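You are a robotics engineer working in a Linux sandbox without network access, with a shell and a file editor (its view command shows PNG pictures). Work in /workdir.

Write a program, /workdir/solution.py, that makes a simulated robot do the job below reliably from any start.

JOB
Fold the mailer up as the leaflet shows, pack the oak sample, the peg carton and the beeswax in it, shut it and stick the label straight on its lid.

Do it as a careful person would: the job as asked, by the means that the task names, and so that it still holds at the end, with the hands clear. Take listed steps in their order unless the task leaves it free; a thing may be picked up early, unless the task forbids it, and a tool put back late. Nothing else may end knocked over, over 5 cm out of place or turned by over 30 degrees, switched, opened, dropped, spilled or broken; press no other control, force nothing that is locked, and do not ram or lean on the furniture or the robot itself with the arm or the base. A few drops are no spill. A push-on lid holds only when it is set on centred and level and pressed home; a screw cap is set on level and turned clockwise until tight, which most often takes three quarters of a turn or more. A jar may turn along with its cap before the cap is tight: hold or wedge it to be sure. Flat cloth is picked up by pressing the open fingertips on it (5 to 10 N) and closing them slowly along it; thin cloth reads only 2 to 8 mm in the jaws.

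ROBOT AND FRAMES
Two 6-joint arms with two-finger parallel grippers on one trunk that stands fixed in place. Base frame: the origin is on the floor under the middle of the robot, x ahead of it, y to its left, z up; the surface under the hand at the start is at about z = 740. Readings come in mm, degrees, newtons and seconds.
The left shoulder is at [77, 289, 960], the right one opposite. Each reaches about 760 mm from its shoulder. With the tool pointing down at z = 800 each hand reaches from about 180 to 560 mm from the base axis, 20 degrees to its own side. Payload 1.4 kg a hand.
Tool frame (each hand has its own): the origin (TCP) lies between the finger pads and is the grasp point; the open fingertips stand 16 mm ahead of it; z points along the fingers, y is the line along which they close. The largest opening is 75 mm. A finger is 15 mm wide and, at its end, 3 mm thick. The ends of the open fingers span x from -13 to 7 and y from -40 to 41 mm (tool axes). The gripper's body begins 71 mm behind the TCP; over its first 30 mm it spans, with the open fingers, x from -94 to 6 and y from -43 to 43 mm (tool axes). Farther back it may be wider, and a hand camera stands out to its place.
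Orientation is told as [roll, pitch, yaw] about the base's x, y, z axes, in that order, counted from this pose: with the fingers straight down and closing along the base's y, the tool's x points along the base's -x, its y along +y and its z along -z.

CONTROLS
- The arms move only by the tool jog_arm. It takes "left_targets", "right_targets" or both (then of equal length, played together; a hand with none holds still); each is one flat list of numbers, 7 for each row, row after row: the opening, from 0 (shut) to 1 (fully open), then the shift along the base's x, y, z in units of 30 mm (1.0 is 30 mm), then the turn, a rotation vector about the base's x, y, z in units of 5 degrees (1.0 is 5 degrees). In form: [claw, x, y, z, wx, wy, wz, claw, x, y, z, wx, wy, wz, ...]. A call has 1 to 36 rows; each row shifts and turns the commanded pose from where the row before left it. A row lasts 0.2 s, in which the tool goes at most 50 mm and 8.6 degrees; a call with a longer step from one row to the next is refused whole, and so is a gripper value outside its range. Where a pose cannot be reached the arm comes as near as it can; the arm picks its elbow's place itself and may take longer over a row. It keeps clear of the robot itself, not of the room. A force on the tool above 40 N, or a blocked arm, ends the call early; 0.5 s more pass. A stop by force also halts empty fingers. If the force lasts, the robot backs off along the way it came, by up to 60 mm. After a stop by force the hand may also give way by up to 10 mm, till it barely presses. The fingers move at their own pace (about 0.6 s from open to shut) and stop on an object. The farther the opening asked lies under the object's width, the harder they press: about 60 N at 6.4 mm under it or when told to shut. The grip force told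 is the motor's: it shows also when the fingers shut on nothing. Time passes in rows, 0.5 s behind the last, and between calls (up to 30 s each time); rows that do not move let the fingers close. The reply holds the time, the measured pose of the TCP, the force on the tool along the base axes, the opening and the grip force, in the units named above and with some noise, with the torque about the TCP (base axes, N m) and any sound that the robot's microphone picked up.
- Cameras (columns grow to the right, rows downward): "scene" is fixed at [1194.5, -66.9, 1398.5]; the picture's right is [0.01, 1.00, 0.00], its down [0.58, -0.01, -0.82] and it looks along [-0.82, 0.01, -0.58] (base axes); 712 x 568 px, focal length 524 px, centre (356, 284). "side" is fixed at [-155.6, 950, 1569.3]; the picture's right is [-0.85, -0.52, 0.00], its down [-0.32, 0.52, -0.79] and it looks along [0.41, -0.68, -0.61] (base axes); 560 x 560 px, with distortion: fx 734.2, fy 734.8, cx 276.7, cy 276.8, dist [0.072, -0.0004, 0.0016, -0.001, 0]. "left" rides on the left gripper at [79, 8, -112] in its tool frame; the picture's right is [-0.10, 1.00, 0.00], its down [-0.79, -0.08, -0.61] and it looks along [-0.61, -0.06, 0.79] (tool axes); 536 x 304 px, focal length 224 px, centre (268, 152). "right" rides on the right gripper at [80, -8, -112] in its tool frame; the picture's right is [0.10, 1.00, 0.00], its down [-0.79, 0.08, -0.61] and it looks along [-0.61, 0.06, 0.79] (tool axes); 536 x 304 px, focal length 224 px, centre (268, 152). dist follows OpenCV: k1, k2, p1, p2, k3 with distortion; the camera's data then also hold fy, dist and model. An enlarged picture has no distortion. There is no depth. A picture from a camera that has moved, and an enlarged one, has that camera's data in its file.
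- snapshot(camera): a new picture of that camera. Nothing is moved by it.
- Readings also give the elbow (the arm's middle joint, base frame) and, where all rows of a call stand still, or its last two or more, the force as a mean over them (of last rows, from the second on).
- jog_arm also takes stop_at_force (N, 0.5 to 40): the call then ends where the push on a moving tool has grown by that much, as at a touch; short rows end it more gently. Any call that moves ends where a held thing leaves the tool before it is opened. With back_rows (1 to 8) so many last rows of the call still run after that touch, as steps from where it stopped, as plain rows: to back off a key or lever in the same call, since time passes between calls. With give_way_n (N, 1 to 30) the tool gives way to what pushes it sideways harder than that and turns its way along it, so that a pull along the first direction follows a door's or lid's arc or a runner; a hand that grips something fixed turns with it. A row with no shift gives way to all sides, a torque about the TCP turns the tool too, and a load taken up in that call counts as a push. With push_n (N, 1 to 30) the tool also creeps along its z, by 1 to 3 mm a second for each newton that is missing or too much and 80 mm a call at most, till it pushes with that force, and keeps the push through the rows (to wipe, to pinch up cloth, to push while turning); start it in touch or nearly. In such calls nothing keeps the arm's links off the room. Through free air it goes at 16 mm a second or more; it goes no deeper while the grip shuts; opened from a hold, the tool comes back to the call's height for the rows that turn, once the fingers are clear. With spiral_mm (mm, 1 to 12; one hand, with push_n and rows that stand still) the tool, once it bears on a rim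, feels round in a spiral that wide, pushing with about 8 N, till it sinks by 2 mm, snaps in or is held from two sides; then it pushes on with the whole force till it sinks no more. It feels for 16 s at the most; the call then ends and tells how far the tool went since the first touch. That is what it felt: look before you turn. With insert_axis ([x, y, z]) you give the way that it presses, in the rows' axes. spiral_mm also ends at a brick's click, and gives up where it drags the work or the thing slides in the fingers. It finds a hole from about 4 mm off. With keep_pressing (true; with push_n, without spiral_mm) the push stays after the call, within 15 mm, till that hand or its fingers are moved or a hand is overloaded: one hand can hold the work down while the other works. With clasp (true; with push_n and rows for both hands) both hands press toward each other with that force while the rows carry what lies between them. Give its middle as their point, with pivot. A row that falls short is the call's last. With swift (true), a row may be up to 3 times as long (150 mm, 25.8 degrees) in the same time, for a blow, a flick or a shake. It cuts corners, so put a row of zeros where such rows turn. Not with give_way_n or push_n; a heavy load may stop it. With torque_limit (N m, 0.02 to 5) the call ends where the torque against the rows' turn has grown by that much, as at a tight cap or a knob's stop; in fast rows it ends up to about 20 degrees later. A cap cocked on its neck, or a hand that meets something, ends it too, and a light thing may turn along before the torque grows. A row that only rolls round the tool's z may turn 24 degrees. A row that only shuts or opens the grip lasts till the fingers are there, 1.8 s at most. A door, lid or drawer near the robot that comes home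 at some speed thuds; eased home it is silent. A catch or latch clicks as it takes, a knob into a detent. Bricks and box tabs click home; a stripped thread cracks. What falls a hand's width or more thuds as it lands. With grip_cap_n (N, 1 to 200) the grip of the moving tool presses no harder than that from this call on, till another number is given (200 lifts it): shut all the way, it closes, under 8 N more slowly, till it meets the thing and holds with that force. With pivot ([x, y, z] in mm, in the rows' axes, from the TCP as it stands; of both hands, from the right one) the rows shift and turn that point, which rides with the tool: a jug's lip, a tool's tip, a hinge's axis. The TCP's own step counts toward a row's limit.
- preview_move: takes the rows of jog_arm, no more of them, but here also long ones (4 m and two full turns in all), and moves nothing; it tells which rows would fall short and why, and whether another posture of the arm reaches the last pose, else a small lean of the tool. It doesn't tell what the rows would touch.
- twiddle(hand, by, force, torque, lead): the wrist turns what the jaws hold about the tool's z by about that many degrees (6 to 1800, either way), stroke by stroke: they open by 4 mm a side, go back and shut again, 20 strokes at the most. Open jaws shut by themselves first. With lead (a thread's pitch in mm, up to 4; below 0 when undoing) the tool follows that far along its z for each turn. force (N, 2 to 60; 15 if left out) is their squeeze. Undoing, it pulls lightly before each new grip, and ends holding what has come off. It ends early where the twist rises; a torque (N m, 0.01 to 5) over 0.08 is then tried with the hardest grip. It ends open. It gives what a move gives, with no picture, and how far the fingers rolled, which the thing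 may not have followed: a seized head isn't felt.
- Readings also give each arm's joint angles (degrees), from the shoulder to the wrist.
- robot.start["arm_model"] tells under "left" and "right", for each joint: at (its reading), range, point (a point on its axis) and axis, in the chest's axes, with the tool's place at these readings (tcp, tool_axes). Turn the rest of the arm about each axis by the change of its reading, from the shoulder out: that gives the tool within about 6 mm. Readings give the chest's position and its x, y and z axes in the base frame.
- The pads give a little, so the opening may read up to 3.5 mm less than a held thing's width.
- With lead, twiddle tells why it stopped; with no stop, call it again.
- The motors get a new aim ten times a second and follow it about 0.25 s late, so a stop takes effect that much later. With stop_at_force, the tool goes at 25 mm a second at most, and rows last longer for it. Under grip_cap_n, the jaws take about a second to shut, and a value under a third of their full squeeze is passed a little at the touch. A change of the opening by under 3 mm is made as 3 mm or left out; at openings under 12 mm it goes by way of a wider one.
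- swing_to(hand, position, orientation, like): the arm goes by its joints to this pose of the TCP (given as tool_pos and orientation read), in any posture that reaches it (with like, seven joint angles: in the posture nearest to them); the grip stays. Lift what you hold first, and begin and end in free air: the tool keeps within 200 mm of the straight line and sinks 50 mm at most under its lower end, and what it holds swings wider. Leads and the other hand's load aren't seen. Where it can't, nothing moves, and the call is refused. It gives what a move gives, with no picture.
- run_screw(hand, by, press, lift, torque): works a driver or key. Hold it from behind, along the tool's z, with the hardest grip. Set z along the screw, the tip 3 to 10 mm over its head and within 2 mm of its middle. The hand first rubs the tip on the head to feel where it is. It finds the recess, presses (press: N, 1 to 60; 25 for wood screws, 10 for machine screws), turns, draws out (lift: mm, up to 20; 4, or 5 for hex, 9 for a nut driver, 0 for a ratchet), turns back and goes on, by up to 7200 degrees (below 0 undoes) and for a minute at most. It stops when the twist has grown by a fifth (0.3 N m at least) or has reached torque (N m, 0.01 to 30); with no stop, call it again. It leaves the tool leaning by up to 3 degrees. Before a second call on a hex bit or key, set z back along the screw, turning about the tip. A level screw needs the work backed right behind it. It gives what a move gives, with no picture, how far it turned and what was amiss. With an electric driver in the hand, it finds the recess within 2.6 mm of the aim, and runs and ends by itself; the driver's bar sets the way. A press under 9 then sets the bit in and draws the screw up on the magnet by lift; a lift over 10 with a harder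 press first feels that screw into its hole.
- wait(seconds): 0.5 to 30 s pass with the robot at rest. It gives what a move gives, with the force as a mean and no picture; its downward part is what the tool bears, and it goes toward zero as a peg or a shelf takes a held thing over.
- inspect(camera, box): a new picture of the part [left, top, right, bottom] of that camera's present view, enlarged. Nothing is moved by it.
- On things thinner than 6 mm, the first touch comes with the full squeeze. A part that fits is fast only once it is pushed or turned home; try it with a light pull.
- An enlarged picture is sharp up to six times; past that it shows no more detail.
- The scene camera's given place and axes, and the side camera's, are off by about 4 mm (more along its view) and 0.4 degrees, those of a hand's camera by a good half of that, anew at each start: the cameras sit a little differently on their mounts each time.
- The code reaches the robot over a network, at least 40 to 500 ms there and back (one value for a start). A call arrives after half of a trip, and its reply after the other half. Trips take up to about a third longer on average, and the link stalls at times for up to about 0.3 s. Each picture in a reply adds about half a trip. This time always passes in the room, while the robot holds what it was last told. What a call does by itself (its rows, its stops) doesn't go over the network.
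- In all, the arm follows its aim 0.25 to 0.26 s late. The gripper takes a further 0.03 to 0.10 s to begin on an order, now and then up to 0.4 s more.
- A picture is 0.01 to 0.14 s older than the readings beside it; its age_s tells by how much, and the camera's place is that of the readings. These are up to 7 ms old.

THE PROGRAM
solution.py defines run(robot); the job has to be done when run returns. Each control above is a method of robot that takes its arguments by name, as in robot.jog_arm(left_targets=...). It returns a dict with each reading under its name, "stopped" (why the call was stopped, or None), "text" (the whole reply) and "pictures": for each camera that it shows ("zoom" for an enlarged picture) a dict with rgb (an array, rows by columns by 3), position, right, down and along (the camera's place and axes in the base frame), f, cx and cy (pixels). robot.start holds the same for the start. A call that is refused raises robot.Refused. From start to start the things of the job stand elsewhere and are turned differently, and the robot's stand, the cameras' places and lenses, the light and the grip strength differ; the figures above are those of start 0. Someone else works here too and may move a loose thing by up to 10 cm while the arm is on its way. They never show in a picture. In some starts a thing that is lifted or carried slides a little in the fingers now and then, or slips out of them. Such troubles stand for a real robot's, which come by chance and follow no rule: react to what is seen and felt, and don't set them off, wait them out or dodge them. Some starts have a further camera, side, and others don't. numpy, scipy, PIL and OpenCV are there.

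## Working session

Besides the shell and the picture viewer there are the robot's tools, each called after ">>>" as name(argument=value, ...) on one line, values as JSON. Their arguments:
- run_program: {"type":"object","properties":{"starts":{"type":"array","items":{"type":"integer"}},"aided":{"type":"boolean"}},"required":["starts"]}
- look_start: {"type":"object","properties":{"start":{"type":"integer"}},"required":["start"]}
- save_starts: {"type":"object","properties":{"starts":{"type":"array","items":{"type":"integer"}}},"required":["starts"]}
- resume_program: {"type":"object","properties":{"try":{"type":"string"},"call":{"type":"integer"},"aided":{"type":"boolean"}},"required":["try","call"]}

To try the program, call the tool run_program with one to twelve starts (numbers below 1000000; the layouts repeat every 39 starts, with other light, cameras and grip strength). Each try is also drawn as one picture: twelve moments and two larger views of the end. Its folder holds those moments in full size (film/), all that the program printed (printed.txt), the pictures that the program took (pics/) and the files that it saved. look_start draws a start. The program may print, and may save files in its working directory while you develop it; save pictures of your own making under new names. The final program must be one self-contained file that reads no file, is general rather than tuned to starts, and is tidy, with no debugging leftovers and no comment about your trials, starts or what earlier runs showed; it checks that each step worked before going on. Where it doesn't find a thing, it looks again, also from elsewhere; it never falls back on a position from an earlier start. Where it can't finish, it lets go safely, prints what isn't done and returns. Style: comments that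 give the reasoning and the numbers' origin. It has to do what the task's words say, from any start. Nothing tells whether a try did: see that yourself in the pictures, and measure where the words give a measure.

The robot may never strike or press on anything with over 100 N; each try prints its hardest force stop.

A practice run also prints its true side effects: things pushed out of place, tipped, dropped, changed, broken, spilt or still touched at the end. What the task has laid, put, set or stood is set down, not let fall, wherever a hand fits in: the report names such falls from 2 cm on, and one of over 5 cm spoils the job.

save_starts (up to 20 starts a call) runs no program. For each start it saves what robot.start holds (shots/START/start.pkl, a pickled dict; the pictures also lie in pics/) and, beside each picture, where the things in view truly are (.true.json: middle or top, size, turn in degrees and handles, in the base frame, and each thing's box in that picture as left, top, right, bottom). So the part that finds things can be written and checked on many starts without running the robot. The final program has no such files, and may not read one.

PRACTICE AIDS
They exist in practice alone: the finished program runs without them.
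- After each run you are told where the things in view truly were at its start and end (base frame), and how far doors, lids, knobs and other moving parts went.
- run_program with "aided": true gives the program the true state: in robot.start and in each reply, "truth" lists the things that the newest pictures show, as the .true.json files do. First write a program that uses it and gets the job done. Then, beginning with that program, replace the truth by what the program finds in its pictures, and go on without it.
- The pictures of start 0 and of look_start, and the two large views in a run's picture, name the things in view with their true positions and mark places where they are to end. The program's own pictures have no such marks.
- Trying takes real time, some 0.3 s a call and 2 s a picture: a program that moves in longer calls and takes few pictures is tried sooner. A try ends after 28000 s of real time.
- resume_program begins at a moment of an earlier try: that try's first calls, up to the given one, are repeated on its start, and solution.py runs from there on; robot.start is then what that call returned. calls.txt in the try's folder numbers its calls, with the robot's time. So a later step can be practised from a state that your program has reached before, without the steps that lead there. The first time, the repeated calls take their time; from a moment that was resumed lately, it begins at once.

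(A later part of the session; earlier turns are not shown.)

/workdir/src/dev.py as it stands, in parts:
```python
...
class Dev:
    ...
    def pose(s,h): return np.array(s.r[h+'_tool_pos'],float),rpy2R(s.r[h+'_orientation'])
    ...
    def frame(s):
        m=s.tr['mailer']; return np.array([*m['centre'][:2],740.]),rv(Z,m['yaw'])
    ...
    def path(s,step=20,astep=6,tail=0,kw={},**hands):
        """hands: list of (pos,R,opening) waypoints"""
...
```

>>> run_program(starts=[32,7,19], aided=true)

```text
start 32: the program ran to its end; ended at 30 s after 15 calls; force stops 0; side effects: care box is still touched; picture: runs/010_start32/film.png
truly, at the start (base frame, mm): mailer middle [353.0, -7.0, 741.0], turned -92.0 degrees; oak sample middle [530.0, 212.0, 748.0], turned 17.0 degrees; mailer inside top [357.0, -7.0, 743.0], turned -92.0 degrees; peg carton middle [457.0, 341.0, 748.0], turned 40.0 degrees; beeswax middle [287.0, 333.0, 748.0], turned 145.0 degrees; label middle [359.0, -343.0, 815.0], turned -80.0 degrees; mailer left inner wall middle [359.0, 196.0, 741.0], turned to 0.0 degrees (shut 90.0, open 0.0); mailer right outer wall middle [349.0, -134.0, 741.0], turned to -0.0 degrees (shut 90.0, open 0.0); mailer left wall top middle [358.0, 159.0, 741.0], turned to 0.0 degrees (shut 90.0, open 0.0); mailer right front ear middle [257.0, -120.0, 741.0], turned to -0.0 degrees (shut 90.0, open 0.0); mailer right wall top middle [348.0, -172.0, 741.0], turned to 0.0 degrees (shut 90.0, open 0.0); mailer left outer wall middle [357.0, 121.0, 741.0], turned to -0.0 degrees (shut 90.0, open 0.0); mailer right inner wall middle [347.0, -210.0, 741.0], turned to 0.0 degrees (shut 90.0, open 0.0); mailer left front ear middle [264.0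, 112.0, 741.0], turned to -0.0 degrees (shut 90.0, open 0.0); mailer front wall middle [260.0, -4.0, 741.0], turned to 0.0 degrees (shut 90.0, open 0.0); mailer right back ear middle [442.0, -125.0, 741.0], turned to 0.0 degrees (shut 90.0, open 0.0)
truly, at the end (base frame, mm): mailer middle [355.0, -35.0, 741.0], turned -90.0 degrees; oak sample middle [530.0, 212.0, 748.0], turned 17.0 degrees; mailer inside top [359.0, -35.0, 743.0], turned -90.0 degrees; peg carton middle [457.0, 341.0, 748.0], turned 40.0 degrees; beeswax middle [287.0, 333.0, 748.0], turned 145.0 degrees; label middle [359.0, -343.0, 815.0], turned -80.0 degrees; mailer left outer wall middle [356.0, 93.0, 741.0], turned to -0.0 degrees (shut 90.0, open 0.0); mailer right outer wall middle [355.0, -163.0, 742.0], turned to 0.0 degrees (shut 90.0, open 0.0); mailer left wall top middle [356.0, 131.0, 742.0], turned to 0.5 degrees (shut 90.0, open 0.0); mailer left inner wall middle [357.0, 169.0, 742.0], turned to 1.0 degrees (shut 90.0, open 0.0); mailer right wall top middle [354.0, -200.0, 742.0], turned to -0.0 degrees (shut 90.0, open 0.0); mailer right back ear middle [447.0, -151.0, 742.0], turned to 0.5 degrees (shut 90.0, open 0.0); mailer right front ear middle [263.0, -150.0, 742.0], turned to 0.1 degrees (shut 90.0, open 0.0); mailer back wall middle [449.0, -35.0, 742.0], turned to 0.0 degrees (shut 90.0, open 0.0); mailer left front ear middle [264.0, 82.0, 742.0], turned to 0.1 degrees (shut 90.0, open 0.0); mailer left back ear middle [448.0, 81.0, 742.0], turned to 0.3 degrees (shut 90.0, open 0.0)
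truly, parts that move: mailer left inner wall turns from 90 (shut) to 0 (open) degrees: 0 at the start, -0.1 to 7.7 on the way, 1 at the end; mailer right outer wall turns from 90 (shut) to 0 (open) degrees: -0 at the start, -0 to 0.1 on the way, 0 at the end; mailer left wall top turns from 90 (shut) to 0 (open) degrees: 0 at the start, -0.2 to 8.2 on the way, 0.5 at the end; mailer right front ear turns from 90 (shut) to 0 (open) degrees: -0 at the start, -0 to 0.1 on the way, 0.1 at the end; mailer right wall top turns from 90 (shut) to 0 (open) degrees: 0 at the start, 0 to 0 on the way, -0 at the end; mailer left outer wall turns from 90 (shut) to 0 (open) degrees: -0 at the start, -0 to 8.6 on the way, -0 at the end; mailer right inner wall turns from 90 (shut) to 0 (open) degrees: 0 at the start, 0 to 0 on the way, -0 at the end; mailer left front ear turns from 90 (shut) to 0 (open) degrees: -0 at the start, -0 to 0.1 on the way, 0.1 at the end
3 push t=6.2 M=[353.0, -6.0, 741.0],-92.0,0 | l tip[-205.     1.1    4.2] lag[-23.3   0.9   6.7] F[-7.4 -5.   8.1] w75.0 
4 20 t=9.4 M=[352.0, -7.0, 741.0],-91.0,0 | l tip[-194.2    2.4   46.1] lag[-18.4  -1.5 -10.3] F[-4.1 -0.6 -3.4] w75.0 liw=8 lwt=8 low=9
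5 off t=11.6 M=[352.0, -7.0, 741.0],-91.0,0 | l tip[-226.5    0.6   29.5] lag[ 0.9 -4.1  2.4] F[ 0.8 -3.6  1.7] w75.0 
6 under t=13.8 M=[355.0, -25.0, 741.0],-91.0,0 | l tip[-199.5    5.4   17.7] lag[-56.    5.1 -19.3] F[-15.3   0.9   2.1] w75.0 
7 to60 t=15.2 M=[355.0, -36.0, 741.0],-90.0,0 | l tip[-154.6   -2.3   39.9] lag[-4.1 -4.3 -7.7] F[-0.6 -0.7 -2.6] w0.0 liw=1
8 back t=16.6 M=[355.0, -36.0, 741.0],-90.0,0 | l tip[-173.9    4.7   22.5] lag[0.7 1.5 3.7] F[ 0.4 -0.3  4. ] w0.0 liw=1
9 to90 t=18.6 M=[355.0, -36.0, 741.0],-90.0,0 | l tip[-123.     2.1   57.5] lag[-0.3  0.6  2.4] F[-2.4 -4.1  0. ] w0.0 liw=1
10 back t=20.8 M=[355.0, -36.0, 741.0],-90.0,0 | l tip[-177.4    4.1   14.8] lag[-0.2  0.8  5.4] F[ 0.5 -1.9  3.1] w0.0 liw=1
11 to120 t=23.2 M=[355.0, -35.0, 741.0],-90.0,0 | l tip[-94.4   0.4  51.3] lag[-0.1  0.1  3.6] F[-4.7 -5.9  0.4] w0.0 
12 back t=25.4 M=[355.0, -35.0, 741.0],-90.0,0 | l tip[-163.7    4.1   39.7] lag[0.5 1.3 4.4] F[2.3 0.9 1.1] w0.0 liw=1
13 to150 t=27.6 M=[355.0, -35.0, 741.0],-90.0,0 | l tip[-75.5  -0.4  29.8] lag[-1.5  0.   2.3] F[-6.  -7.6  0.9] w0.0 
14 back t=29.6 M=[355.0, -35.0, 741.0],-90.0,0 | l tip[-142.7    0.6   47.6] lag[-1.8 -1.1 -4. ] F[ 2.2  3.6 -0.6] w0.0 liw=1

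start 7: the program ran to its end; ended at 27 s after 13 calls; force stops 0; side effects: care box is still touched; picture: runs/010_start7/film.png
truly, at the start (base frame, mm): mailer middle [366.0, -20.0, 741.0], turned -87.0 degrees; oak sample middle [531.0, 375.0, 748.0], turned -112.0 degrees; mailer inside top [370.0, -19.0, 743.0], turned -87.0 degrees; peg carton middle [423.0, 370.0, 748.0], turned -75.0 degrees; beeswax middle [318.0, 352.0, 748.0], turned 148.0 degrees; label middle [393.0, -336.0, 815.0], turned -83.0 degrees; mailer front wall middle [273.0, -24.0, 741.0], turned to 0.0 degrees (shut 90.0, open 0.0); mailer left inner wall middle [357.0, 183.0, 741.0], turned to 0.0 degrees (shut 90.0, open 0.0); mailer right front ear middle [279.0, -140.0, 741.0], turned to -0.0 degrees (shut 90.0, open 0.0); mailer left wall top middle [359.0, 146.0, 741.0], turned to 0.0 degrees (shut 90.0, open 0.0); mailer left front ear middle [269.0, 93.0, 741.0], turned to -0.0 degrees (shut 90.0, open 0.0); mailer left outer wall middle [360.0, 108.0, 741.0], turned to -0.0 degrees (shut 90.0, open 0.0); mailer right outer wall middle [371.0, -147.0, 741.0], turned to -0.0 degrees (shut 90.0, open 0.0); mailer right wall top middle [373.0, -185.0, 741.0], turned to 0.0 degrees (shut 90.0, open 0.0); mailer back wall middle [459.0, -16.0, 741.0], turned to -0.0 degrees (shut 90.0, open 0.0); mailer left back ear middle [453.0, 101.0, 741.0], turned to 0.0 degrees (shut 90.0, open 0.0)
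truly, at the end (base frame, mm): mailer middle [366.0, -35.0, 741.0], turned -86.0 degrees; oak sample middle [531.0, 375.0, 748.0], turned -112.0 degrees; mailer inside top [370.0, -35.0, 743.0], turned -86.0 degrees; peg carton middle [423.0, 370.0, 748.0], turned -75.0 degrees; beeswax middle [318.0, 352.0, 748.0], turned 148.0 degrees; label middle [393.0, -336.0, 815.0], turned -83.0 degrees; mailer right outer wall middle [375.0, -163.0, 742.0], turned to 0.0 degrees (shut 90.0, open 0.0); mailer left outer wall middle [357.0, 92.0, 742.0], turned to 0.2 degrees (shut 90.0, open 0.0); mailer left wall top middle [355.0, 130.0, 742.0], turned to 0.3 degrees (shut 90.0, open 0.0); mailer left inner wall middle [352.0, 167.0, 742.0], turned to 0.3 degrees (shut 90.0, open 0.0); mailer right wall top middle [378.0, -201.0, 742.0], turned to -0.0 degrees (shut 90.0, open 0.0); mailer right back ear middle [466.0, -145.0, 742.0], turned to 0.0 degrees (shut 90.0, open 0.0); mailer right front ear middle [283.0, -158.0, 742.0], turned to 0.0 degrees (shut 90.0, open 0.0); mailer left back ear middle [450.0, 87.0, 742.0], turned to 0.0 degrees (shut 90.0, open 0.0); mailer left front ear middle [266.0, 74.0, 742.0], turned to 0.0 degrees (shut 90.0, open 0.0); mailer back wall middle [460.0, -29.0, 741.0], turned to 0.0 degrees (shut 90.0, open 0.0)
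truly, parts that move: mailer front wall turns from 90 (shut) to 0 (open) degrees: 0 at the start, 0 to 0 on the way, 0 at the end; mailer left inner wall turns from 90 (shut) to 0 (open) degrees: 0 at the start, 0 to 0.3 on the way, 0.3 at the end; mailer right front ear turns from 90 (shut) to 0 (open) degrees: -0 at the start, -0 to -0 on the way, 0 at the end; mailer left wall top turns from 90 (shut) to 0 (open) degrees: 0 at the start, 0 to 0.3 on the way, 0.3 at the end; mailer left front ear turns from 90 (shut) to 0 (open) degrees: -0 at the start, -0 to -0 on the way, 0 at the end; mailer left outer wall turns from 90 (shut) to 0 (open) degrees: -0 at the start, -0 to 0.3 on the way, 0.2 at the end; mailer right outer wall turns from 90 (shut) to 0 (open) degrees: -0 at the start, -0 to -0 on the way, 0 at the end; mailer right wall top turns from 90 (shut) to 0 (open) degrees: 0 at the start, 0 to 0 on the way, -0 at the end
3 push t=6.3 M=[366.0, -20.0, 741.0],-87.0,0 | l tip[-193.2    0.9    2.6] lag[-13.    0.9   9.4] F[-5.5 -2.8  4.1] w74.8 
4 20 t=9.6 M=[366.0, -20.0, 741.0],-87.0,0 | l tip[-179.6   -1.9   44.2] lag[-6.1 -1.7 -7.8] F[-1.1 -0.1 -2.4] w75.1 
5 off t=11.8 M=[366.0, -20.0, 741.0],-87.0,0 | l tip[-226.     2.    30.3] lag[0.3 1.9 3.2] F[ 1.8 -1.4  1.8] w75.1 
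6 under t=13.9 M=[368.0, -36.0, 741.0],-86.0,0 | l tip[-192.6    7.3   21.4] lag[-52.4   5.6 -15.8] F[-19.1   0.8   9.5] w75.1 
7 to100 t=16.1 M=[366.0, -36.0, 741.0],-86.0,0 | l tip[-99.8   3.1  56.1] lag[-0.7  0.5  1.9] F[-3.7 -4.9  0.4] w0.0 
8 back t=18.2 M=[366.0, -36.0, 741.0],-86.0,0 | l tip[-160.5    6.8   23.4] lag[0.2 2.9 4.7] F[0.8 0.4 4.3] w0.0 
9 to150 t=20.6 M=[366.0, -36.0, 741.0],-86.0,0 | l tip[-62.9   3.   30.8] lag[-1.8  1.   3.3] F[-7.3 -6.4  1.4] w0.0 
10 back t=22.6 M=[366.0, -36.0, 741.0],-86.0,0 | l tip[-129.6    1.3   47.1] lag[-1.6 -1.6 -4.5] F[ 2.6  4.6 -2.1] w0.0 
11 to150 t=24.5 M=[366.0, -35.0, 741.0],-86.0,0 | l tip[-59.9   2.9  30.7] lag[0.2 1.1 3.2] F[-7.  -5.5  0.9] w0.0 
12 back t=26.5 M=[366.0, -35.0, 741.0],-86.0,0 | l tip[-128.5    1.4   46.6] lag[-1.4 -1.5 -5. ] F[ 3.   5.2 -1.9] w0.0

start 19: the program ran to its end; ended at 44 s after 13 calls; force stops 0; side effects: care box is still touched; picture: runs/010_start19/film.png
truly, at the start (base frame, mm): mailer middle [357.0, 22.0, 741.0], turned -91.0 degrees; oak sample middle [588.0, 232.0, 748.0], turned -49.0 degrees; mailer inside top [361.0, 22.0, 743.0], turned -91.0 degrees; peg carton middle [557.0, 414.0, 748.0], turned -111.0 degrees; beeswax middle [407.0, 340.0, 748.0], turned -162.0 degrees; label middle [553.0, -295.0, 815.0], turned -82.0 degrees; mailer right front ear middle [263.0, -93.0, 741.0], turned to -0.0 degrees (shut 90.0, open 0.0); mailer front wall middle [263.0, 23.0, 741.0], turned to -0.0 degrees (shut 90.0, open 0.0); mailer right outer wall middle [355.0, -106.0, 741.0], turned to -0.0 degrees (shut 90.0, open 0.0); mailer right wall top middle [355.0, -144.0, 741.0], turned to 0.0 degrees (shut 90.0, open 0.0); mailer right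 inner wall middle [354.0, -181.0, 741.0], turned to 0.0 degrees (shut 90.0, open 0.0); mailer right back ear middle [447.0, -95.0, 741.0], turned to 0.0 degrees (shut 90.0, open 0.0); mailer back wall middle [450.0, 21.0, 741.0], turned to -0.0 degrees (shut 90.0, open 0.0); mailer left front ear middle [266.0, 139.0, 741.0], turned to -0.0 degrees (shut 90.0, open 0.0); mailer left outer wall middle [358.0, 150.0, 741.0], turned to -0.0 degrees (shut 90.0, open 0.0); mailer left wall top middle [358.0, 188.0, 741.0], turned to 0.0 degrees (shut 90.0, open 0.0)
truly, at the end (base frame, mm): mailer middle [362.0, -25.0, 741.0], turned -87.0 degrees; oak sample middle [588.0, 232.0, 748.0], turned -49.0 degrees; mailer inside top [366.0, -25.0, 743.0], turned -87.0 degrees; peg carton middle [557.0, 414.0, 748.0], turned -111.0 degrees; beeswax middle [407.0, 340.0, 748.0], turned -162.0 degrees; label middle [553.0, -295.0, 815.0], turned -82.0 degrees; mailer left wall top middle [354.0, 141.0, 742.0], turned to 1.0 degrees (shut 90.0, open 0.0); mailer left inner wall middle [352.0, 178.0, 743.0], turned to 1.0 degrees (shut 90.0, open 0.0); mailer left outer wall middle [356.0, 103.0, 742.0], turned to 0.0 degrees (shut 90.0, open 0.0); mailer right outer wall middle [367.0, -153.0, 742.0], turned to 0.1 degrees (shut 90.0, open 0.0); mailer back wall middle [455.0, -21.0, 742.0], turned to 0.0 degrees (shut 90.0, open 0.0); mailer front wall middle [268.0, -29.0, 742.0], turned to 0.1 degrees (shut 90.0, open 0.0); mailer right back ear middle [459.0, -137.0, 742.0], turned to 0.2 degrees (shut 90.0, open 0.0); mailer left back ear middle [448.0, 95.0, 742.0], turned to 0.1 degrees (shut 90.0, open 0.0); mailer right front ear middle [275.0, -145.0, 742.0], turned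 to 0.1 degrees (shut 90.0, open 0.0); mailer right wall top middle [369.0, -191.0, 742.0], turned to -0.0 degrees (shut 90.0, open 0.0)
truly, parts that move: mailer right front ear turns from 90 (shut) to 0 (open) degrees: -0 at the start, -0 to 0.1 on the way, 0.1 at the end; mailer front wall turns from 90 (shut) to 0 (open) degrees: -0 at the start, -0 to 0.1 on the way, 0.1 at the end; mailer right outer wall turns from 90 (shut) to 0 (open) degrees: -0 at the start, -0 to 0.1 on the way, 0.1 at the end; mailer right wall top turns from 90 (shut) to 0 (open) degrees: 0 at the start, 0 to 0 on the way, -0 at the end; mailer right inner wall turns from 90 (shut) to 0 (open) degrees: 0 at the start, 0 to 0 on the way, -0 at the end; mailer right back ear turns from 90 (shut) to 0 (open) degrees: 0 at the start, 0 to 0.2 on the way, 0.2 at the end; mailer back wall turns from 90 (shut) to 0 (open) degrees: -0 at the start, -0 to -0 on the way, 0 at the end; mailer left front ear turns from 90 (shut) to 0 (open) degrees: -0 at the start, -0 to 0.1 on the way, 0.1 at the end
3 push t=7.8 M=[357.0, 22.0, 741.0],-91.0,0 | l tip[-208.     2.5    8.2] lag[-24.7   2.5   5.8] F[-8.1 -0.   8.4] w75.1 
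4 20 t=11.3 M=[357.0, 22.0, 741.0],-91.0,0 | l tip[-180.5   -3.    53.3] lag[-5.  -2.8 -8.2] F[-1.2 -0.1 -1.8] w75.1 
5 off t=13.7 M=[357.0, 22.0, 741.0],-91.0,0 | l tip[-226.8    1.5   28. ] lag[-0.4  1.5  1. ] F[ 1.3 -1.2  1.2] w75.1 
6 under t=16.2 M=[359.0, 0.0, 741.0],-89.0,0 | l tip[-197.2    9.7   17.3] lag[-51.1   6.6 -19.9] F[-13.8   5.5   2.3] w75.1 
7 to120 t=22.9 M=[362.0, -26.0, 741.0],-87.0,0 | l tip[-113.8    3.8   50.1] lag[-0.5  1.6  2.4] F[-3.1 -3.  -0.6] w0.0 lwt=1 liw=1
8 back t=25.3 M=[362.0, -26.0, 741.0],-87.0,0 | l tip[-183.1   11.6   40.9] lag[-0.   4.4  5.6] F[ 0.8 -0.2  3.7] w0.0 liw=1 lwt=1
9 to120 t=31.8 M=[362.0, -26.0, 741.0],-87.0,0 | l tip[-112.4    3.4   51.5] lag[0.8 1.2 3.8] F[-2.7 -3.5  0.6] w0.0 lwt=1 liw=1
10 back t=34.3 M=[362.0, -26.0, 741.0],-87.0,0 | l tip[-184.1   10.7   40.3] lag[-0.9  3.6  5. ] F[ 0.6 -2.6  2.6] w0.0 liw=1 lwt=1
11 to135 t=40.7 M=[362.0, -25.0, 741.0],-87.0,0 | l tip[-99.3   3.3  42.8] lag[1.6 2.  3.9] F[-2.9 -3.8  0.4] w0.0 lwt=1 liw=1
12 back t=43.2 M=[362.0, -25.0, 741.0],-87.0,0 | l tip[-171.4    7.5   45.2] lag[0.2 1.4 0.2] F[ 1.1  2.6 -1.2] w0.0 lwt=1 liw=1
```

```bash
cd /workdir
cat > tools.py <<'E'
import numpy as np, json, cv2, glob, pickle
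from PIL import Image
def load(path):
    c=json.load(open(path.replace('.png','.json')))
    for k in('position','right','down','along'): c[k]=np.array(c[k],float)
    c['rgb']=np.array(Image.open(path).convert('RGB')); return c
def proj(c,P):
    d=np.asarray(P,float)-c['position']; z=d@c['along']
    return np.stack([c['cx']+c['f']*(d@c['right'])/z, c['cy']+c['f']*(d@c['down'])/z],-1)
def truth(i):
    d={}
    for f in glob.glob(f'/workdir/shots/{i}/pics/*.true.json'):
        for t in json.load(open(f))['things']: d[t['name']]=t
    return d
def start(i): return pickle.load(open(f'/workdir/shots/{i}/start.pkl','rb'))
E
python3 - <<'E'
from tools import *
S=3
a=np.radians(-92);M=np.array([[np.cos(a),-np.sin(a),0],[np.sin(a),np.cos(a),0],[0,0,1]])
u,v=np.meshgrid(np.arange(-260,260,1/S),np.arange(330,-150,-1/S))
P=np.array([353,-7,743])+u[...,None]*M[:,0]+v[...,None]*M[:,1]
out=np.zeros(u.shape+(3,),np.uint8);best=np.full(u.shape,1e9)
for k in range(1,7):
    c=load(f'runs/004_start32/pics/00{k}_zoom.png');p=(proj(c,P)-.5).astype(np.float32)
    im=cv2.remap(c['rgb'],p[...,0],p[...,1],cv2.INTER_CUBIC)
    dd=np.abs(p-280).max(-1);m=(dd<best)&(dd<279);out[m]=im[m];best[m]=dd[m]
np.save('tmp/rect.npy',out)
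o=out.copy()
for x in range(-250,260,50): cv2.line(o,((x+260)*S,0),((x+260)*S,12),(255,0,0));cv2.putText(o,str(x),((x+260)*S,25),0,.4,(255,0,0))
for y in range(-100,330,50): cv2.line(o,(0,(330-y)*S),(12,(330-y)*S),(255,0,0));cv2.putText(o,str(y),(15,(330-y)*S),0,.4,(255,0,0))
Image.fromarray(o).save('tmp/a.png')
f=out.astype(float);m=(f[...,2]>f[...,0]*1.25+3).astype(np.uint8)
m=cv2.morphologyEx(m,cv2.MORPH_OPEN,np.ones((3,3)))
cs,h=cv2.findContours(m,cv2.RETR_CCOMP,cv2.CHAIN_APPROX_NONE)
for c in cs:
    if cv2.contourArea(c)>300:
        q=cv2.approxPolyDP(c,2.5,True)[:,0]
        print([(round(x/S-260,1),round(330-y/S,1)) for x,y in q.tolist()])
E
```

```text
[(59.0, 298.7), (51.7, 300.0), (-61.0, 299.3), (-68.7, 297.3), (-76.3, 291.7), (-79.7, 286.3), (-81.3, 279.0), (-81.3, 238.7), (-86.7, 236.7), (-87.7, 229.3), (-133.3, 212.3), (-140.7, 166.3), (-127.3, 148.3), (-114.7, 136.3), (-105.7, 130.3), (-95.0, 126.0), (-86.3, 124.3), (-92.7, 123.3), (-95.0, 120.0), (-124.3, 116.7), (-147.3, 103.7), (-147.3, 59.7), (-144.3, 56.3), (-144.0, 53.7), (-156.3, 53.0), (-165.7, 54.0), (-167.0, 50.0), (-182.3, 48.0), (-238.0, 45.3), (-238.3, 36.7), (-240.3, 33.3), (-239.3, 31.3), (-239.7, 13.0), (-238.0, 10.7), (-238.0, -26.3), (-240.0, -29.7), (-239.0, -31.0), (-239.3, -49.0), (-237.7, -52.0), (-237.3, -60.7), (-165.7, -62.7), (-164.0, -67.0), (-138.0, -68.0), (-137.7, -69.7), (-143.0, -70.0), (-146.3, -73.3), (-146.0, -117.0), (-120.0, -130.7), (-93.3, -131.7), (-91.3, -134.0), (-14.0, -133.7), (-11.7, -128.7), (-7.3, -124.0), (-2.3, -122.3), (5.0, -125.0), (8.3, -128.7), (10.0, -133.3), (88.0, -132.3), (90.0, -130.0), (117.3, -128.7), (142.3, -114.3), (142.0, -71.3), (137.3, -67.0), (139.0, -65.0), (160.0, -64.3), (161.3, -60.0), (233.0, -56.7), (233.0, -47.3), (234.7, -45.3),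 (234.7, -25.0), (233.0, -22.0), (232.7, 7.0), (233.0, 15.7), (234.3, 17.0), (233.7, 35.7), (235.0, 37.3), (232.7, 40.3), (232.7, 48.3), (161.0, 52.3), (159.3, 56.0), (133.0, 56.0), (134.0, 57.3), (137.7, 57.3), (141.3, 63.3), (140.7, 105.7), (117.0, 119.0), (88.0, 121.0), (86.3, 124.3), (80.0, 125.3), (80.3, 126.3), (87.3, 127.3), (96.3, 131.0), (108.7, 139.0), (127.3, 159.3), (126.7, 160.7), (123.0, 161.0), (122.3, 163.3), (121.3, 215.7), (78.3, 231.3), (78.0, 238.0), (72.7, 240.3), (72.3, 279.3), (71.0, 285.7), (66.7, 293.0)]
[(-90.3, -25.0), (-87.3, -25.0), (-86.3, -26.7), (-86.3, -46.7), (-88.0, -50.0), (-90.0, -50.0), (-91.7, -47.0), (-91.7, -26.0)]
[(82.7, -23.3), (86.7, -24.3), (87.0, -48.3), (83.3, -48.7), (81.7, -46.0), (81.3, -25.0)]
[(-90.7, 37.3), (-87.0, 36.3), (-86.7, 18.0), (-87.0, 14.0), (-88.7, 11.7), (-91.3, 12.7), (-92.3, 35.7)]
[(82.0, 38.7), (85.7, 38.7), (86.3, 37.3), (86.7, 14.7), (85.7, 13.3), (83.0, 13.7), (81.3, 15.7), (81.0, 36.7)]
```

View /workdir/tmp/a.png

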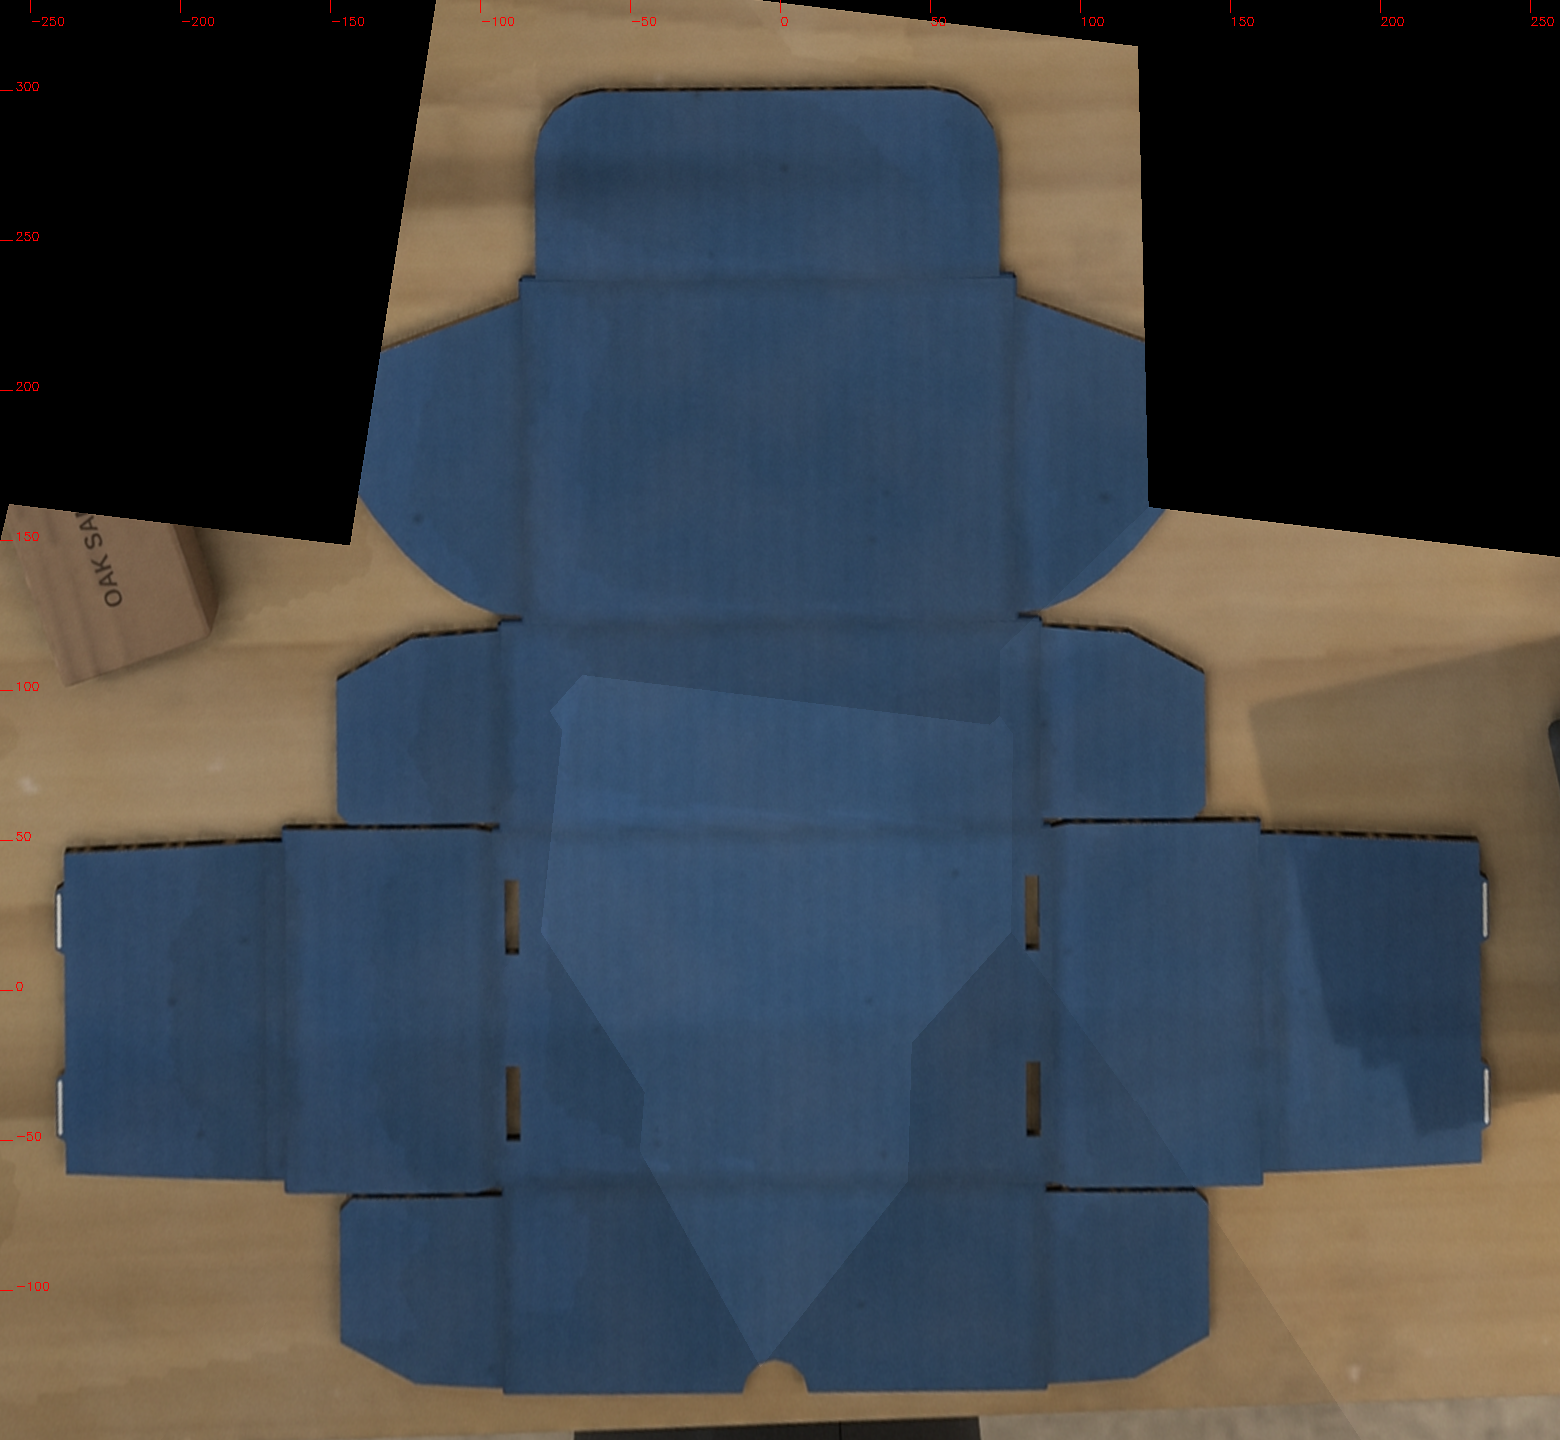

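```bash
cd /workdir; cat > src/geo.py <<'E'
import numpy as np
import cv2
from scipy.spatial.transform import Rotation

X, Y, Z = np.eye(3)
TABLE = 740.0
CARD = 3.0
DOWN = np.diag([-1.0, 1.0, -1.0])


def unit(v):
    v = np.asarray(v, float)
    return v / np.linalg.norm(v)


def turn(axis, degrees):
    return Rotation.from_rotvec(unit(axis) * np.radians(degrees)).as_matrix()


def from_rotvec(degrees):
    return Rotation.from_rotvec(np.radians(degrees)).as_matrix()


def to_rotvec(R):
    return np.degrees(Rotation.from_matrix(R).as_rotvec())


def from_rpy(rpy):
    return Rotation.from_euler("xyz", rpy, degrees=True).as_matrix() @ DOWN


def mirrored(half):
    return half + [(-u, v) for u, v in reversed(half)]


def blank_panels():
    """name -> (parent, point on the crease, crease axis, outline)."""
    notch = [(11 * np.cos(a), -127.5 + 11 * np.sin(a)) for a in np.radians([0, 35, 70])]
    corner = [(55 + 22 * np.cos(a), 283 + 22 * np.sin(a)) for a in np.radians([0, 22, 45, 68, 90])]
    panels = {
        "floor": (None, (0, 0), X, mirrored([(93.2, -59), (93.2, 59)])),
        "front": ("floor", (0, -59), -X, mirrored(notch[::-1] + [(90.3, -127.5), (90.3, -59)])),
        "back": ("floor", (0, 59), X, mirrored([(90.3, 59), (90.3, 128)])),
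        "lid": ("back", (0, 128), X, mirrored([(82.4, 128), (82.4, 243)])),
        "tuck": ("lid", (0, 243), X, mirrored([(77, 243)] + corner)),
    }
    ear = [(90, 62), (141, 62), (144, 65), (144, 110.5), (119, 124), (90, 125.3)]
    one_side = {
        "front ear": ("front", 90, [(u, -v) for u, v in ear]),
        "back ear": ("back", 90, ear),
        "outer": ("floor", 93.2, [(93.2, -60.2), (162.3, -60.2), (162.3, 60.2), (93.2, 60.2)]),
        "top": ("outer", 162.3, [(162.3, -56.3), (169.2, -56), (169.2, 56), (162.3, 56.3)]),
        "inner": ("top", 169.2, [(169.2, -56), (235.3, -52.8), (235.3, 52.8), (169.2, 56)]),
        "wing": ("lid", 81.7, [(81.7, 130.5), (91, 131.5), (99, 135), (110.5, 143.5), (123, 156),
                               (136, 172), (141, 180), (141, 214.5), (81.7, 236)]),
    }
    for side, s in (("right", 1), ("left", -1)):
        for name, (parent, crease, outline) in one_side.items():
            parent = f"{side} {parent}" if parent in one_side else parent
            panels[f"{side} {name}"] = (parent, (s * crease, 0), -s * Y, [(s * u, v) for u, v in outline])
    return {name: (parent, np.array([*at, CARD / 2]), axis, np.array([(u, v, CARD / 2) for u, v in outline]))
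            for name, (parent, at, axis, outline) in panels.items()}


PANELS = blank_panels()
CREASES = [name for name in PANELS if name != "floor"]


def axis_turn(axis, degrees):
    c, s = np.cos(np.radians(degrees)), np.sin(np.radians(degrees))
    x, y, z = axis
    K = np.array([[0, -z, y], [z, 0, -x], [-y, x, 0]])
    return np.eye(3) + s * K + (1 - c) * K @ K


def panel_frames(pose, angles):
    """name -> (R, t) that carry flat blank coordinates into the base frame."""
    frames = {"floor": (axis_turn(Z, pose[2]), np.array([pose[0], pose[1], TABLE]))}
    for name in CREASES:
        parent, at, axis, _ = PANELS[name]
        R, t = frames[parent]
        fold = axis_turn(axis, angles.get(name, 0.0))
        frames[name] = (R @ fold, t + R @ (at - fold @ at))
    return frames


class View:
    """A picture with its camera."""

    def __init__(self, picture):
        self.rgb = np.asarray(picture["rgb"])
        self.position = np.array(picture["position"], float)
        self.axes = np.array([picture["right"], picture["down"], picture["along"]], float)
        self.f = np.array([picture["f"], picture.get("fy", picture["f"])])
        self.centre = np.array([picture["cx"], picture["cy"]]) - 0.5
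        self.dist = picture.get("dist")
        self.size = np.array(self.rgb.shape[1::-1])

    def project(self, points):
        d = (np.asarray(points, float) - self.position) @ self.axes.T
        xy = d[..., :2] / np.maximum(d[..., 2:], 1e-3)
        if self.dist is not None:
            k1, k2, p1, p2, k3 = self.dist
            x, y = xy[..., 0], xy[..., 1]
            r2 = np.minimum(x * x + y * y, 2.0)
            k = 1 + r2 * (k1 + r2 * (k2 + r2 * k3))
            xy = np.stack([x * k + 2 * p1 * x * y + p2 * (r2 + 2 * x * x),
                           y * k + 2 * p2 * x * y + p1 * (r2 + 2 * y * y)], -1)
        return xy * self.f + self.centre

    def depth(self, points):
        return (np.asarray(points, float) - self.position) @ self.axes[2]

    def moved(self, R, about, shift):
        other = object.__new__(View)
        other.__dict__.update(self.__dict__)
        other.position = about + R @ (self.position - about) + shift
        other.axes = self.axes @ R.T
        return other
E
cat > src/fit0.py <<'E'


def edge_samples(spacing=4.0):
    samples = {}
    for name, (_, _, _, outline) in PANELS.items():
        nxt = np.roll(outline, -1, 0)
        sense = np.sign(np.cross(outline, nxt)[:, 2].sum())
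        points, normals = [], []
        for a, b in zip(outline, nxt):
            length = np.linalg.norm(b - a)
            n = max(1, int(length / spacing))
            points += [a + (b - a) * (k + 0.5) / n for k in range(n)]
            normals += [sense * np.cross(b - a, Z) / length] * n
        samples[name] = (np.array(points), np.array(normals))
    return samples


EDGES = edge_samples()


def blueness(rgb):
    f = cv2.GaussianBlur(rgb.astype(np.float32), (0, 0), 0.7) + 5
    return np.log(f[..., 2] / f[..., 0])


def pick(image, points):
    p = points.astype(np.float32).reshape(-1, points.shape[-2], 2)
    out = cv2.remap(image, p[..., 0], p[..., 1], cv2.INTER_LINEAR, borderMode=cv2.BORDER_CONSTANT, borderValue=np.nan)
    return out.reshape(points.shape[:-1])


def fill(mask, view, polygon, value=1):
    """Fills a polygon in space, cut off at the camera's near plane."""
    depth = view.depth(polygon) - 15
    kept = []
    for k in range(len(polygon)):
        if (depth[k - 1] > 0) != (depth[k] > 0):
            kept.append(polygon[k - 1] + (polygon[k] - polygon[k - 1]) * depth[k - 1] / (depth[k - 1] - depth[k]))
        if depth[k] > 0:
            kept.append(polygon[k])
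    if len(kept) > 2:
        cv2.fillPoly(mask, [np.round(view.project(np.array(kept)) * 8).astype(np.int32)], value, shift=3)


def silhouette(view, frames):
    mask = np.zeros(view.size[::-1], np.uint8)
    faces = {}
    for name, (R, t) in frames.items():
        outline = PANELS[name][3]
        faces[name] = Z * CARD / 2 * np.sign((view.position - R @ outline[0] - t) @ R[:, 2])
        fill(mask, view, (outline + faces[name]) @ R.T + t)
    mask = cv2.morphologyEx(mask, cv2.MORPH_CLOSE, np.ones((3, 3), np.uint8))
    found = []
    for name, (R, t) in frames.items():
        local, out = EDGES[name]
        local = local + faces[name]
        points = local @ R.T + t
        p = view.project(points)
        along = view.project(points + np.cross(Z, out) @ R.T) - p
        normal = np.stack([along[:, 1], -along[:, 0]], 1) / np.maximum(np.linalg.norm(along, axis=1, keepdims=True), 1e-9)
        normal *= np.sign(((view.project(points + out @ R.T) - p) * normal).sum(1))[:, None]
        scale = view.f[0] / np.maximum(view.depth(points), 1)
        probe = np.round(p + normal * np.maximum(2.5, 3.5 * scale)[:, None]).astype(int)
        near = np.round(p + normal * 2.5).astype(int)
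        ok = (view.depth(points) > 30) & np.all((probe >= 0) & (probe < view.size) & (near >= 0) & (near < view.size), 1)
        ok[ok] = (mask[probe[ok, 1], probe[ok, 0]] == 0) & (mask[near[ok, 1], near[ok, 0]] == 0)
        if ok.any():
            found.append((name, local[ok], p[ok], normal[ok], scale[ok]))
    return found, mask


def find_edges(blue, levels, p, normal, scale, reach):
    """Offsets (px) of the nearest step from card to table along each normal."""
    card, wood = levels
    n = int(min(np.max(scale) * reach, 90)) + 10
    steps = np.arange(-n, n + 1)
    line = pick(blue, p[:, None] + normal[:, None] * steps[None, :, None])
    is_card = line > card
    is_wood = line < wood
    k = np.arange(3, len(steps) - 9)
    edge = is_card[:, k] & is_card[:, k - 1] & is_card[:, k - 3] & ~is_card[:, k + 1]
    edge &= is_wood[:, k + 3] | is_wood[:, k + 5] | is_wood[:, k + 8]
    cost = np.where(edge, np.abs(steps[k] + 0.5), 1e9)
    best = k[cost.argmin(1)]
    rows = np.arange(len(p))
    a, b = line[rows, best], line[rows, best + 1]
    offset = steps[best] + (a - card) / np.maximum(a - b, 1e-6)
    return offset, (cost.min(1) < np.maximum(scale * reach, 2)) & np.isfinite(offset)


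def fit(view, pose, angles, about, sigma, free=(), reaches=(30, 30, 20, 20, 12, 8, 5, 3, 3), levels=(0.3, -0.15), x0=None):
    blue = blueness(view.rgb)
    sig = np.array(list(sigma) + [s for _, s in free], float)
    x = np.zeros(len(sig)) if x0 is None else np.array(x0, float)

    def state(x):
        a = dict(angles)
        for k, (name, _) in enumerate(free):
            a[name] = a.get(name, 0) + x[6 + k]
        return view.moved(from_rotvec(x[3:6]), about, x[:3]), panel_frames(pose, a)

    for reach in reaches:
        v, frames = state(x)
        found, _ = silhouette(v, frames)
        if not found:
            return x, 0, 99, None
        p, normal, scale = (np.concatenate([f[k] for f in found]) for k in (2, 3, 4))
        offset, ok = find_edges(blue, levels, p, normal, scale, reach)
        if ok.sum() < 10:
            return x, 0, 99, None
        def pixels(x):
            v, frames = state(x)
            return (v.project(np.concatenate([f[1] @ frames[f[0]][0].T + frames[f[0]][1] for f in found])) * normal).sum(1)[ok] / scale[ok]
        base = pixels(x)
        J = np.stack([(pixels(x + e * 0.05) - base) / 0.05 for e in np.eye(len(x))], 1)
        r = offset[ok] / scale[ok]
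        dx = np.zeros(len(x))
        width = reach / 3
        for _ in range(5):
            w = 1 / (1 + ((r - J @ dx) / width) ** 2) ** 2 / width ** 2 / 4
            H = J.T @ (J * w[:, None]) + np.diag(sig ** -2)
            dx = np.linalg.solve(H, J.T @ (w * r) - x / sig ** 2)
        x = x + dx
    res = r - J @ dx
    return x, int((np.abs(res) < 1).sum()), float(np.sqrt(np.mean(np.minimum(res ** 2, 4)))), dict(sd=np.sqrt(np.diag(np.linalg.inv(H))), p=p[ok], n=normal[ok], off=offset[ok], res=res, total=len(ok), state=state(x))


def draw(view, frames):
    im = view.rgb.copy()
    for name, (R, t) in frames.items():
        P = PANELS[name][3] @ R.T + t
        if view.depth(P).min() > 10:
            cv2.polylines(im, [np.round(view.project(P) * 8).astype(np.int32)], True, (255, 255, 0), 1, cv2.LINE_AA, shift=3)
    return im
E
cat src/geo.py src/fit0.py > lib0.py
cat > t1.py <<'E'
from lib0 import *; from tools import truth,start; from PIL import Image
np.set_printoptions(precision=1,suppress=True,linewidth=200)
ims=[]
for i in range(0,39,2):
    s=start(i);m=truth(i)['mailer'];pose=(*m['centre'][:2],m['yaw'])
    for h in('left','right'):
        v=View(s['pictures'][h]);tip=np.array(s[h+'_tool_pos'])
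        x,n,rms,info=fit(v,pose,{},tip,[6,6,6,4,4,4])
        print(i,h[0],x,n,round(rms,2),info and info['sd'])
        if info and len(ims)<12: ims.append(draw(*info['state']))
Image.fromarray(np.vstack([np.hstack(ims[k:k+3]) for k in range(0,12,3)])).save('tmp/a.png')
E
time python3 t1.py
```

```text
0 l [-1.   4.3  3.3  2.1 -1.  -2.1] 197 0.6 [0.9 0.7 1.4 0.2 0.2 0.1]
0 r [-2.3 -1.3 -0.5 -0.5 -2.9 -2.3] 238 0.65 [0.6 1.5 0.6 0.2 0.1 0.1]
2 l [ 1.1 -0.4  1.7 -0.3 -2.2  2. ] 232 0.99 [1.2 1.  1.  0.1 0.2 0.1]
2 r [ 2.4 -5.6 -0.3 -1.3 -0.6 -2.5] 215 0.82 [0.8 1.  0.8 0.2 0.2 0.1]
4 l [-12.  -16.1   5.3  -3.   -3.8   5.3] 300 0.69 [0.5 1.  1.3 0.2 0.1 0.1]
4 r [-0.6 -8.4  2.7 -3.1  0.9 -0.8] 309 0.56 [0.5 1.3 0.7 0.2 0.1 0.1]
6 l [ 2.3  2.8  1.   1.4 -0.1  1.8] 187 0.96 [0.9 1.4 1.5 0.2 0.2 0.1]
6 r [ 3.3 -5.2  2.6 -1.4  2.9 -0.3] 211 0.63 [0.6 1.8 0.6 0.3 0.1 0.1]
8 l [ 0.   8.7  0.2  1.  -2.   0.8] 162 0.63 [1.4 2.3 2.4 0.2 0.3 0.2]
8 r [-4.5  3.4 -3.3  1.1 -0.8  0.6] 208 1.07 [0.6 1.2 0.9 0.2 0.1 0.1]
10 l [-2.2 -0.8 -0.6 -0.7 -1.6  0.2] 238 1.04 [0.7 1.1 1.  0.2 0.1 0.1]
10 r [-3.6  0.2  3.7  2.9 -0.5 -6.6] 171 1.0 [1.2 1.1 1.6 0.2 0.2 0.1]
12 l [-2.9  4.6  3.2  0.8 -0.   0.5] 212 0.61 [1.  1.6 1.7 0.3 0.2 0.1]
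12 r [ 1.6  0.8 -1.2 -0.2 -1.6  4.8] 242 0.55 [0.6 1.5 1.1 0.3 0.2 0.1]
14 l [-5.2  0.8  4.  -2.7 -2.7 -1. ] 269 0.7 [1.  0.7 0.9 0.1 0.2 0.1]
14 r [  6.6 -19.   -1.   -5.8   2.5   1.9] 222 0.42 [0.7 0.8 0.9 0.2 0.1 0.1]
16 l [ 6.  -9.6 -1.1 -3.5  1.7  4.3] 208 0.6 [1.1 1.4 2.  0.1 0.1 0.1]
16 r [-3.  -2.1  2.1  1.7  2.  -2.1] 260 0.58 [0.4 1.1 0.6 0.2 0.1 0.1]
18 l [ 0.4  4.3 -0.6 -0.3 -2.1 -1.1] 179 0.43 [1.6 2.1 2.3 0.2 0.3 0.2]
18 r [ 0.7 -6.9  4.8 -4.1  0.9  0.1] 223 0.68 [0.6 1.6 0.5 0.3 0.1 0.1]
20 l [-1.5  1.5  1.1  2.5  0.6  1. ] 265 0.79 [0.9 0.8 0.9 0.1 0.1 0.1]
20 r [-6.7  0.1  5.8  0.2 -0.6  2.6] 214 1.14 [0.7 0.8 1.  0.1 0.1 0.1]
22 l [-5.3  0.9  5.   1.8  0.5 -1.7] 165 0.46 [1.6 2.7 2.3 0.2 0.2 0.2]
22 r [-4.2  1.   1.2  0.1 -1.5 -2.2] 301 0.56 [0.5 1.  0.6 0.2 0.1 0.1]
24 l [-0.5 -6.9  3.7 -2.2  0.9 -1.9] 227 0.44 [1.2 1.1 1.7 0.1 0.2 0.1]
24 r [-2.6 -0.2  5.5  0.7  0.1  0.6] 231 0.42 [0.7 1.8 0.7 0.3 0.1 0.1]
26 l [-0.3 -1.8 -1.2 -0.1  4.4  3. ] 165 0.52 [1.  0.7 3.  0.3 0.3 0.1]
26 r [ 3.8 -4.8 -2.  -2.  -1.5  2.9] 262 0.57 [0.4 1.1 0.5 0.2 0.1 0.1]
28 l [-4.7  1.   0.5 -1.5  3.1  1.2] 241 1.0 [0.8 1.2 1.2 0.2 0.1 0.1]
28 r [-2.2  6.1 -0.   0.7 -1.5  2.6] 254 0.82 [0.5 1.1 0.7 0.2 0.1 0.1]
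30 l [-1.5 -2.6  5.  -1.7 -1.  -3.4] 169 0.78 [1.  0.8 1.9 0.2 0.3 0.1]
30 r [  6.  -14.2   0.6  -4.8   3.1   3.2] 242 0.69 [0.6 1.3 0.8 0.2 0.1 0.1]
32 l [-1.3 -4.5  3.6 -0.4 -4.2 -0. ] 199 0.59 [0.9 0.8 1.6 0.2 0.2 0.1]
32 r [ -2.3 -12.1   5.9  -1.6   2.4  -2.6] 242 0.81 [0.6 1.1 0.8 0.2 0.1 0.1]
34 l [-4.4  0.9  7.3  1.1  0.9 -1.3] 295 0.81 [0.8 0.8 1.1 0.1 0.2 0.1]
34 r [-0.5  1.3 -1.6  0.3 -1.8 -0.4] 268 0.92 [0.6 1.2 0.9 0.2 0.1 0.1]
36 l [-5.1 -0.9  4.1 -1.1  0.1  0.1] 157 0.51 [1.9 1.  3.  0.2 0.4 0.1]
36 r [ 3.4 -7.7 -0.  -1.4  1.7  0.2] 264 0.46 [0.7 0.8 0.5 0.1 0.2 0.1]
38 l [-1.5 -0.9 -0.2  0.6 -0.3 -2.2] 171 0.92 [1.4 2.4 2.7 0.2 0.2 0.2]
38 r [ 1.  -2.2  1.1 -0.9 -0.4 -3.8] 249 0.93 [0.5 1.  0.7 0.2 0.1 0.1]
real	0m3.313s
user	0m3.290s
sys	0m0.149s
```

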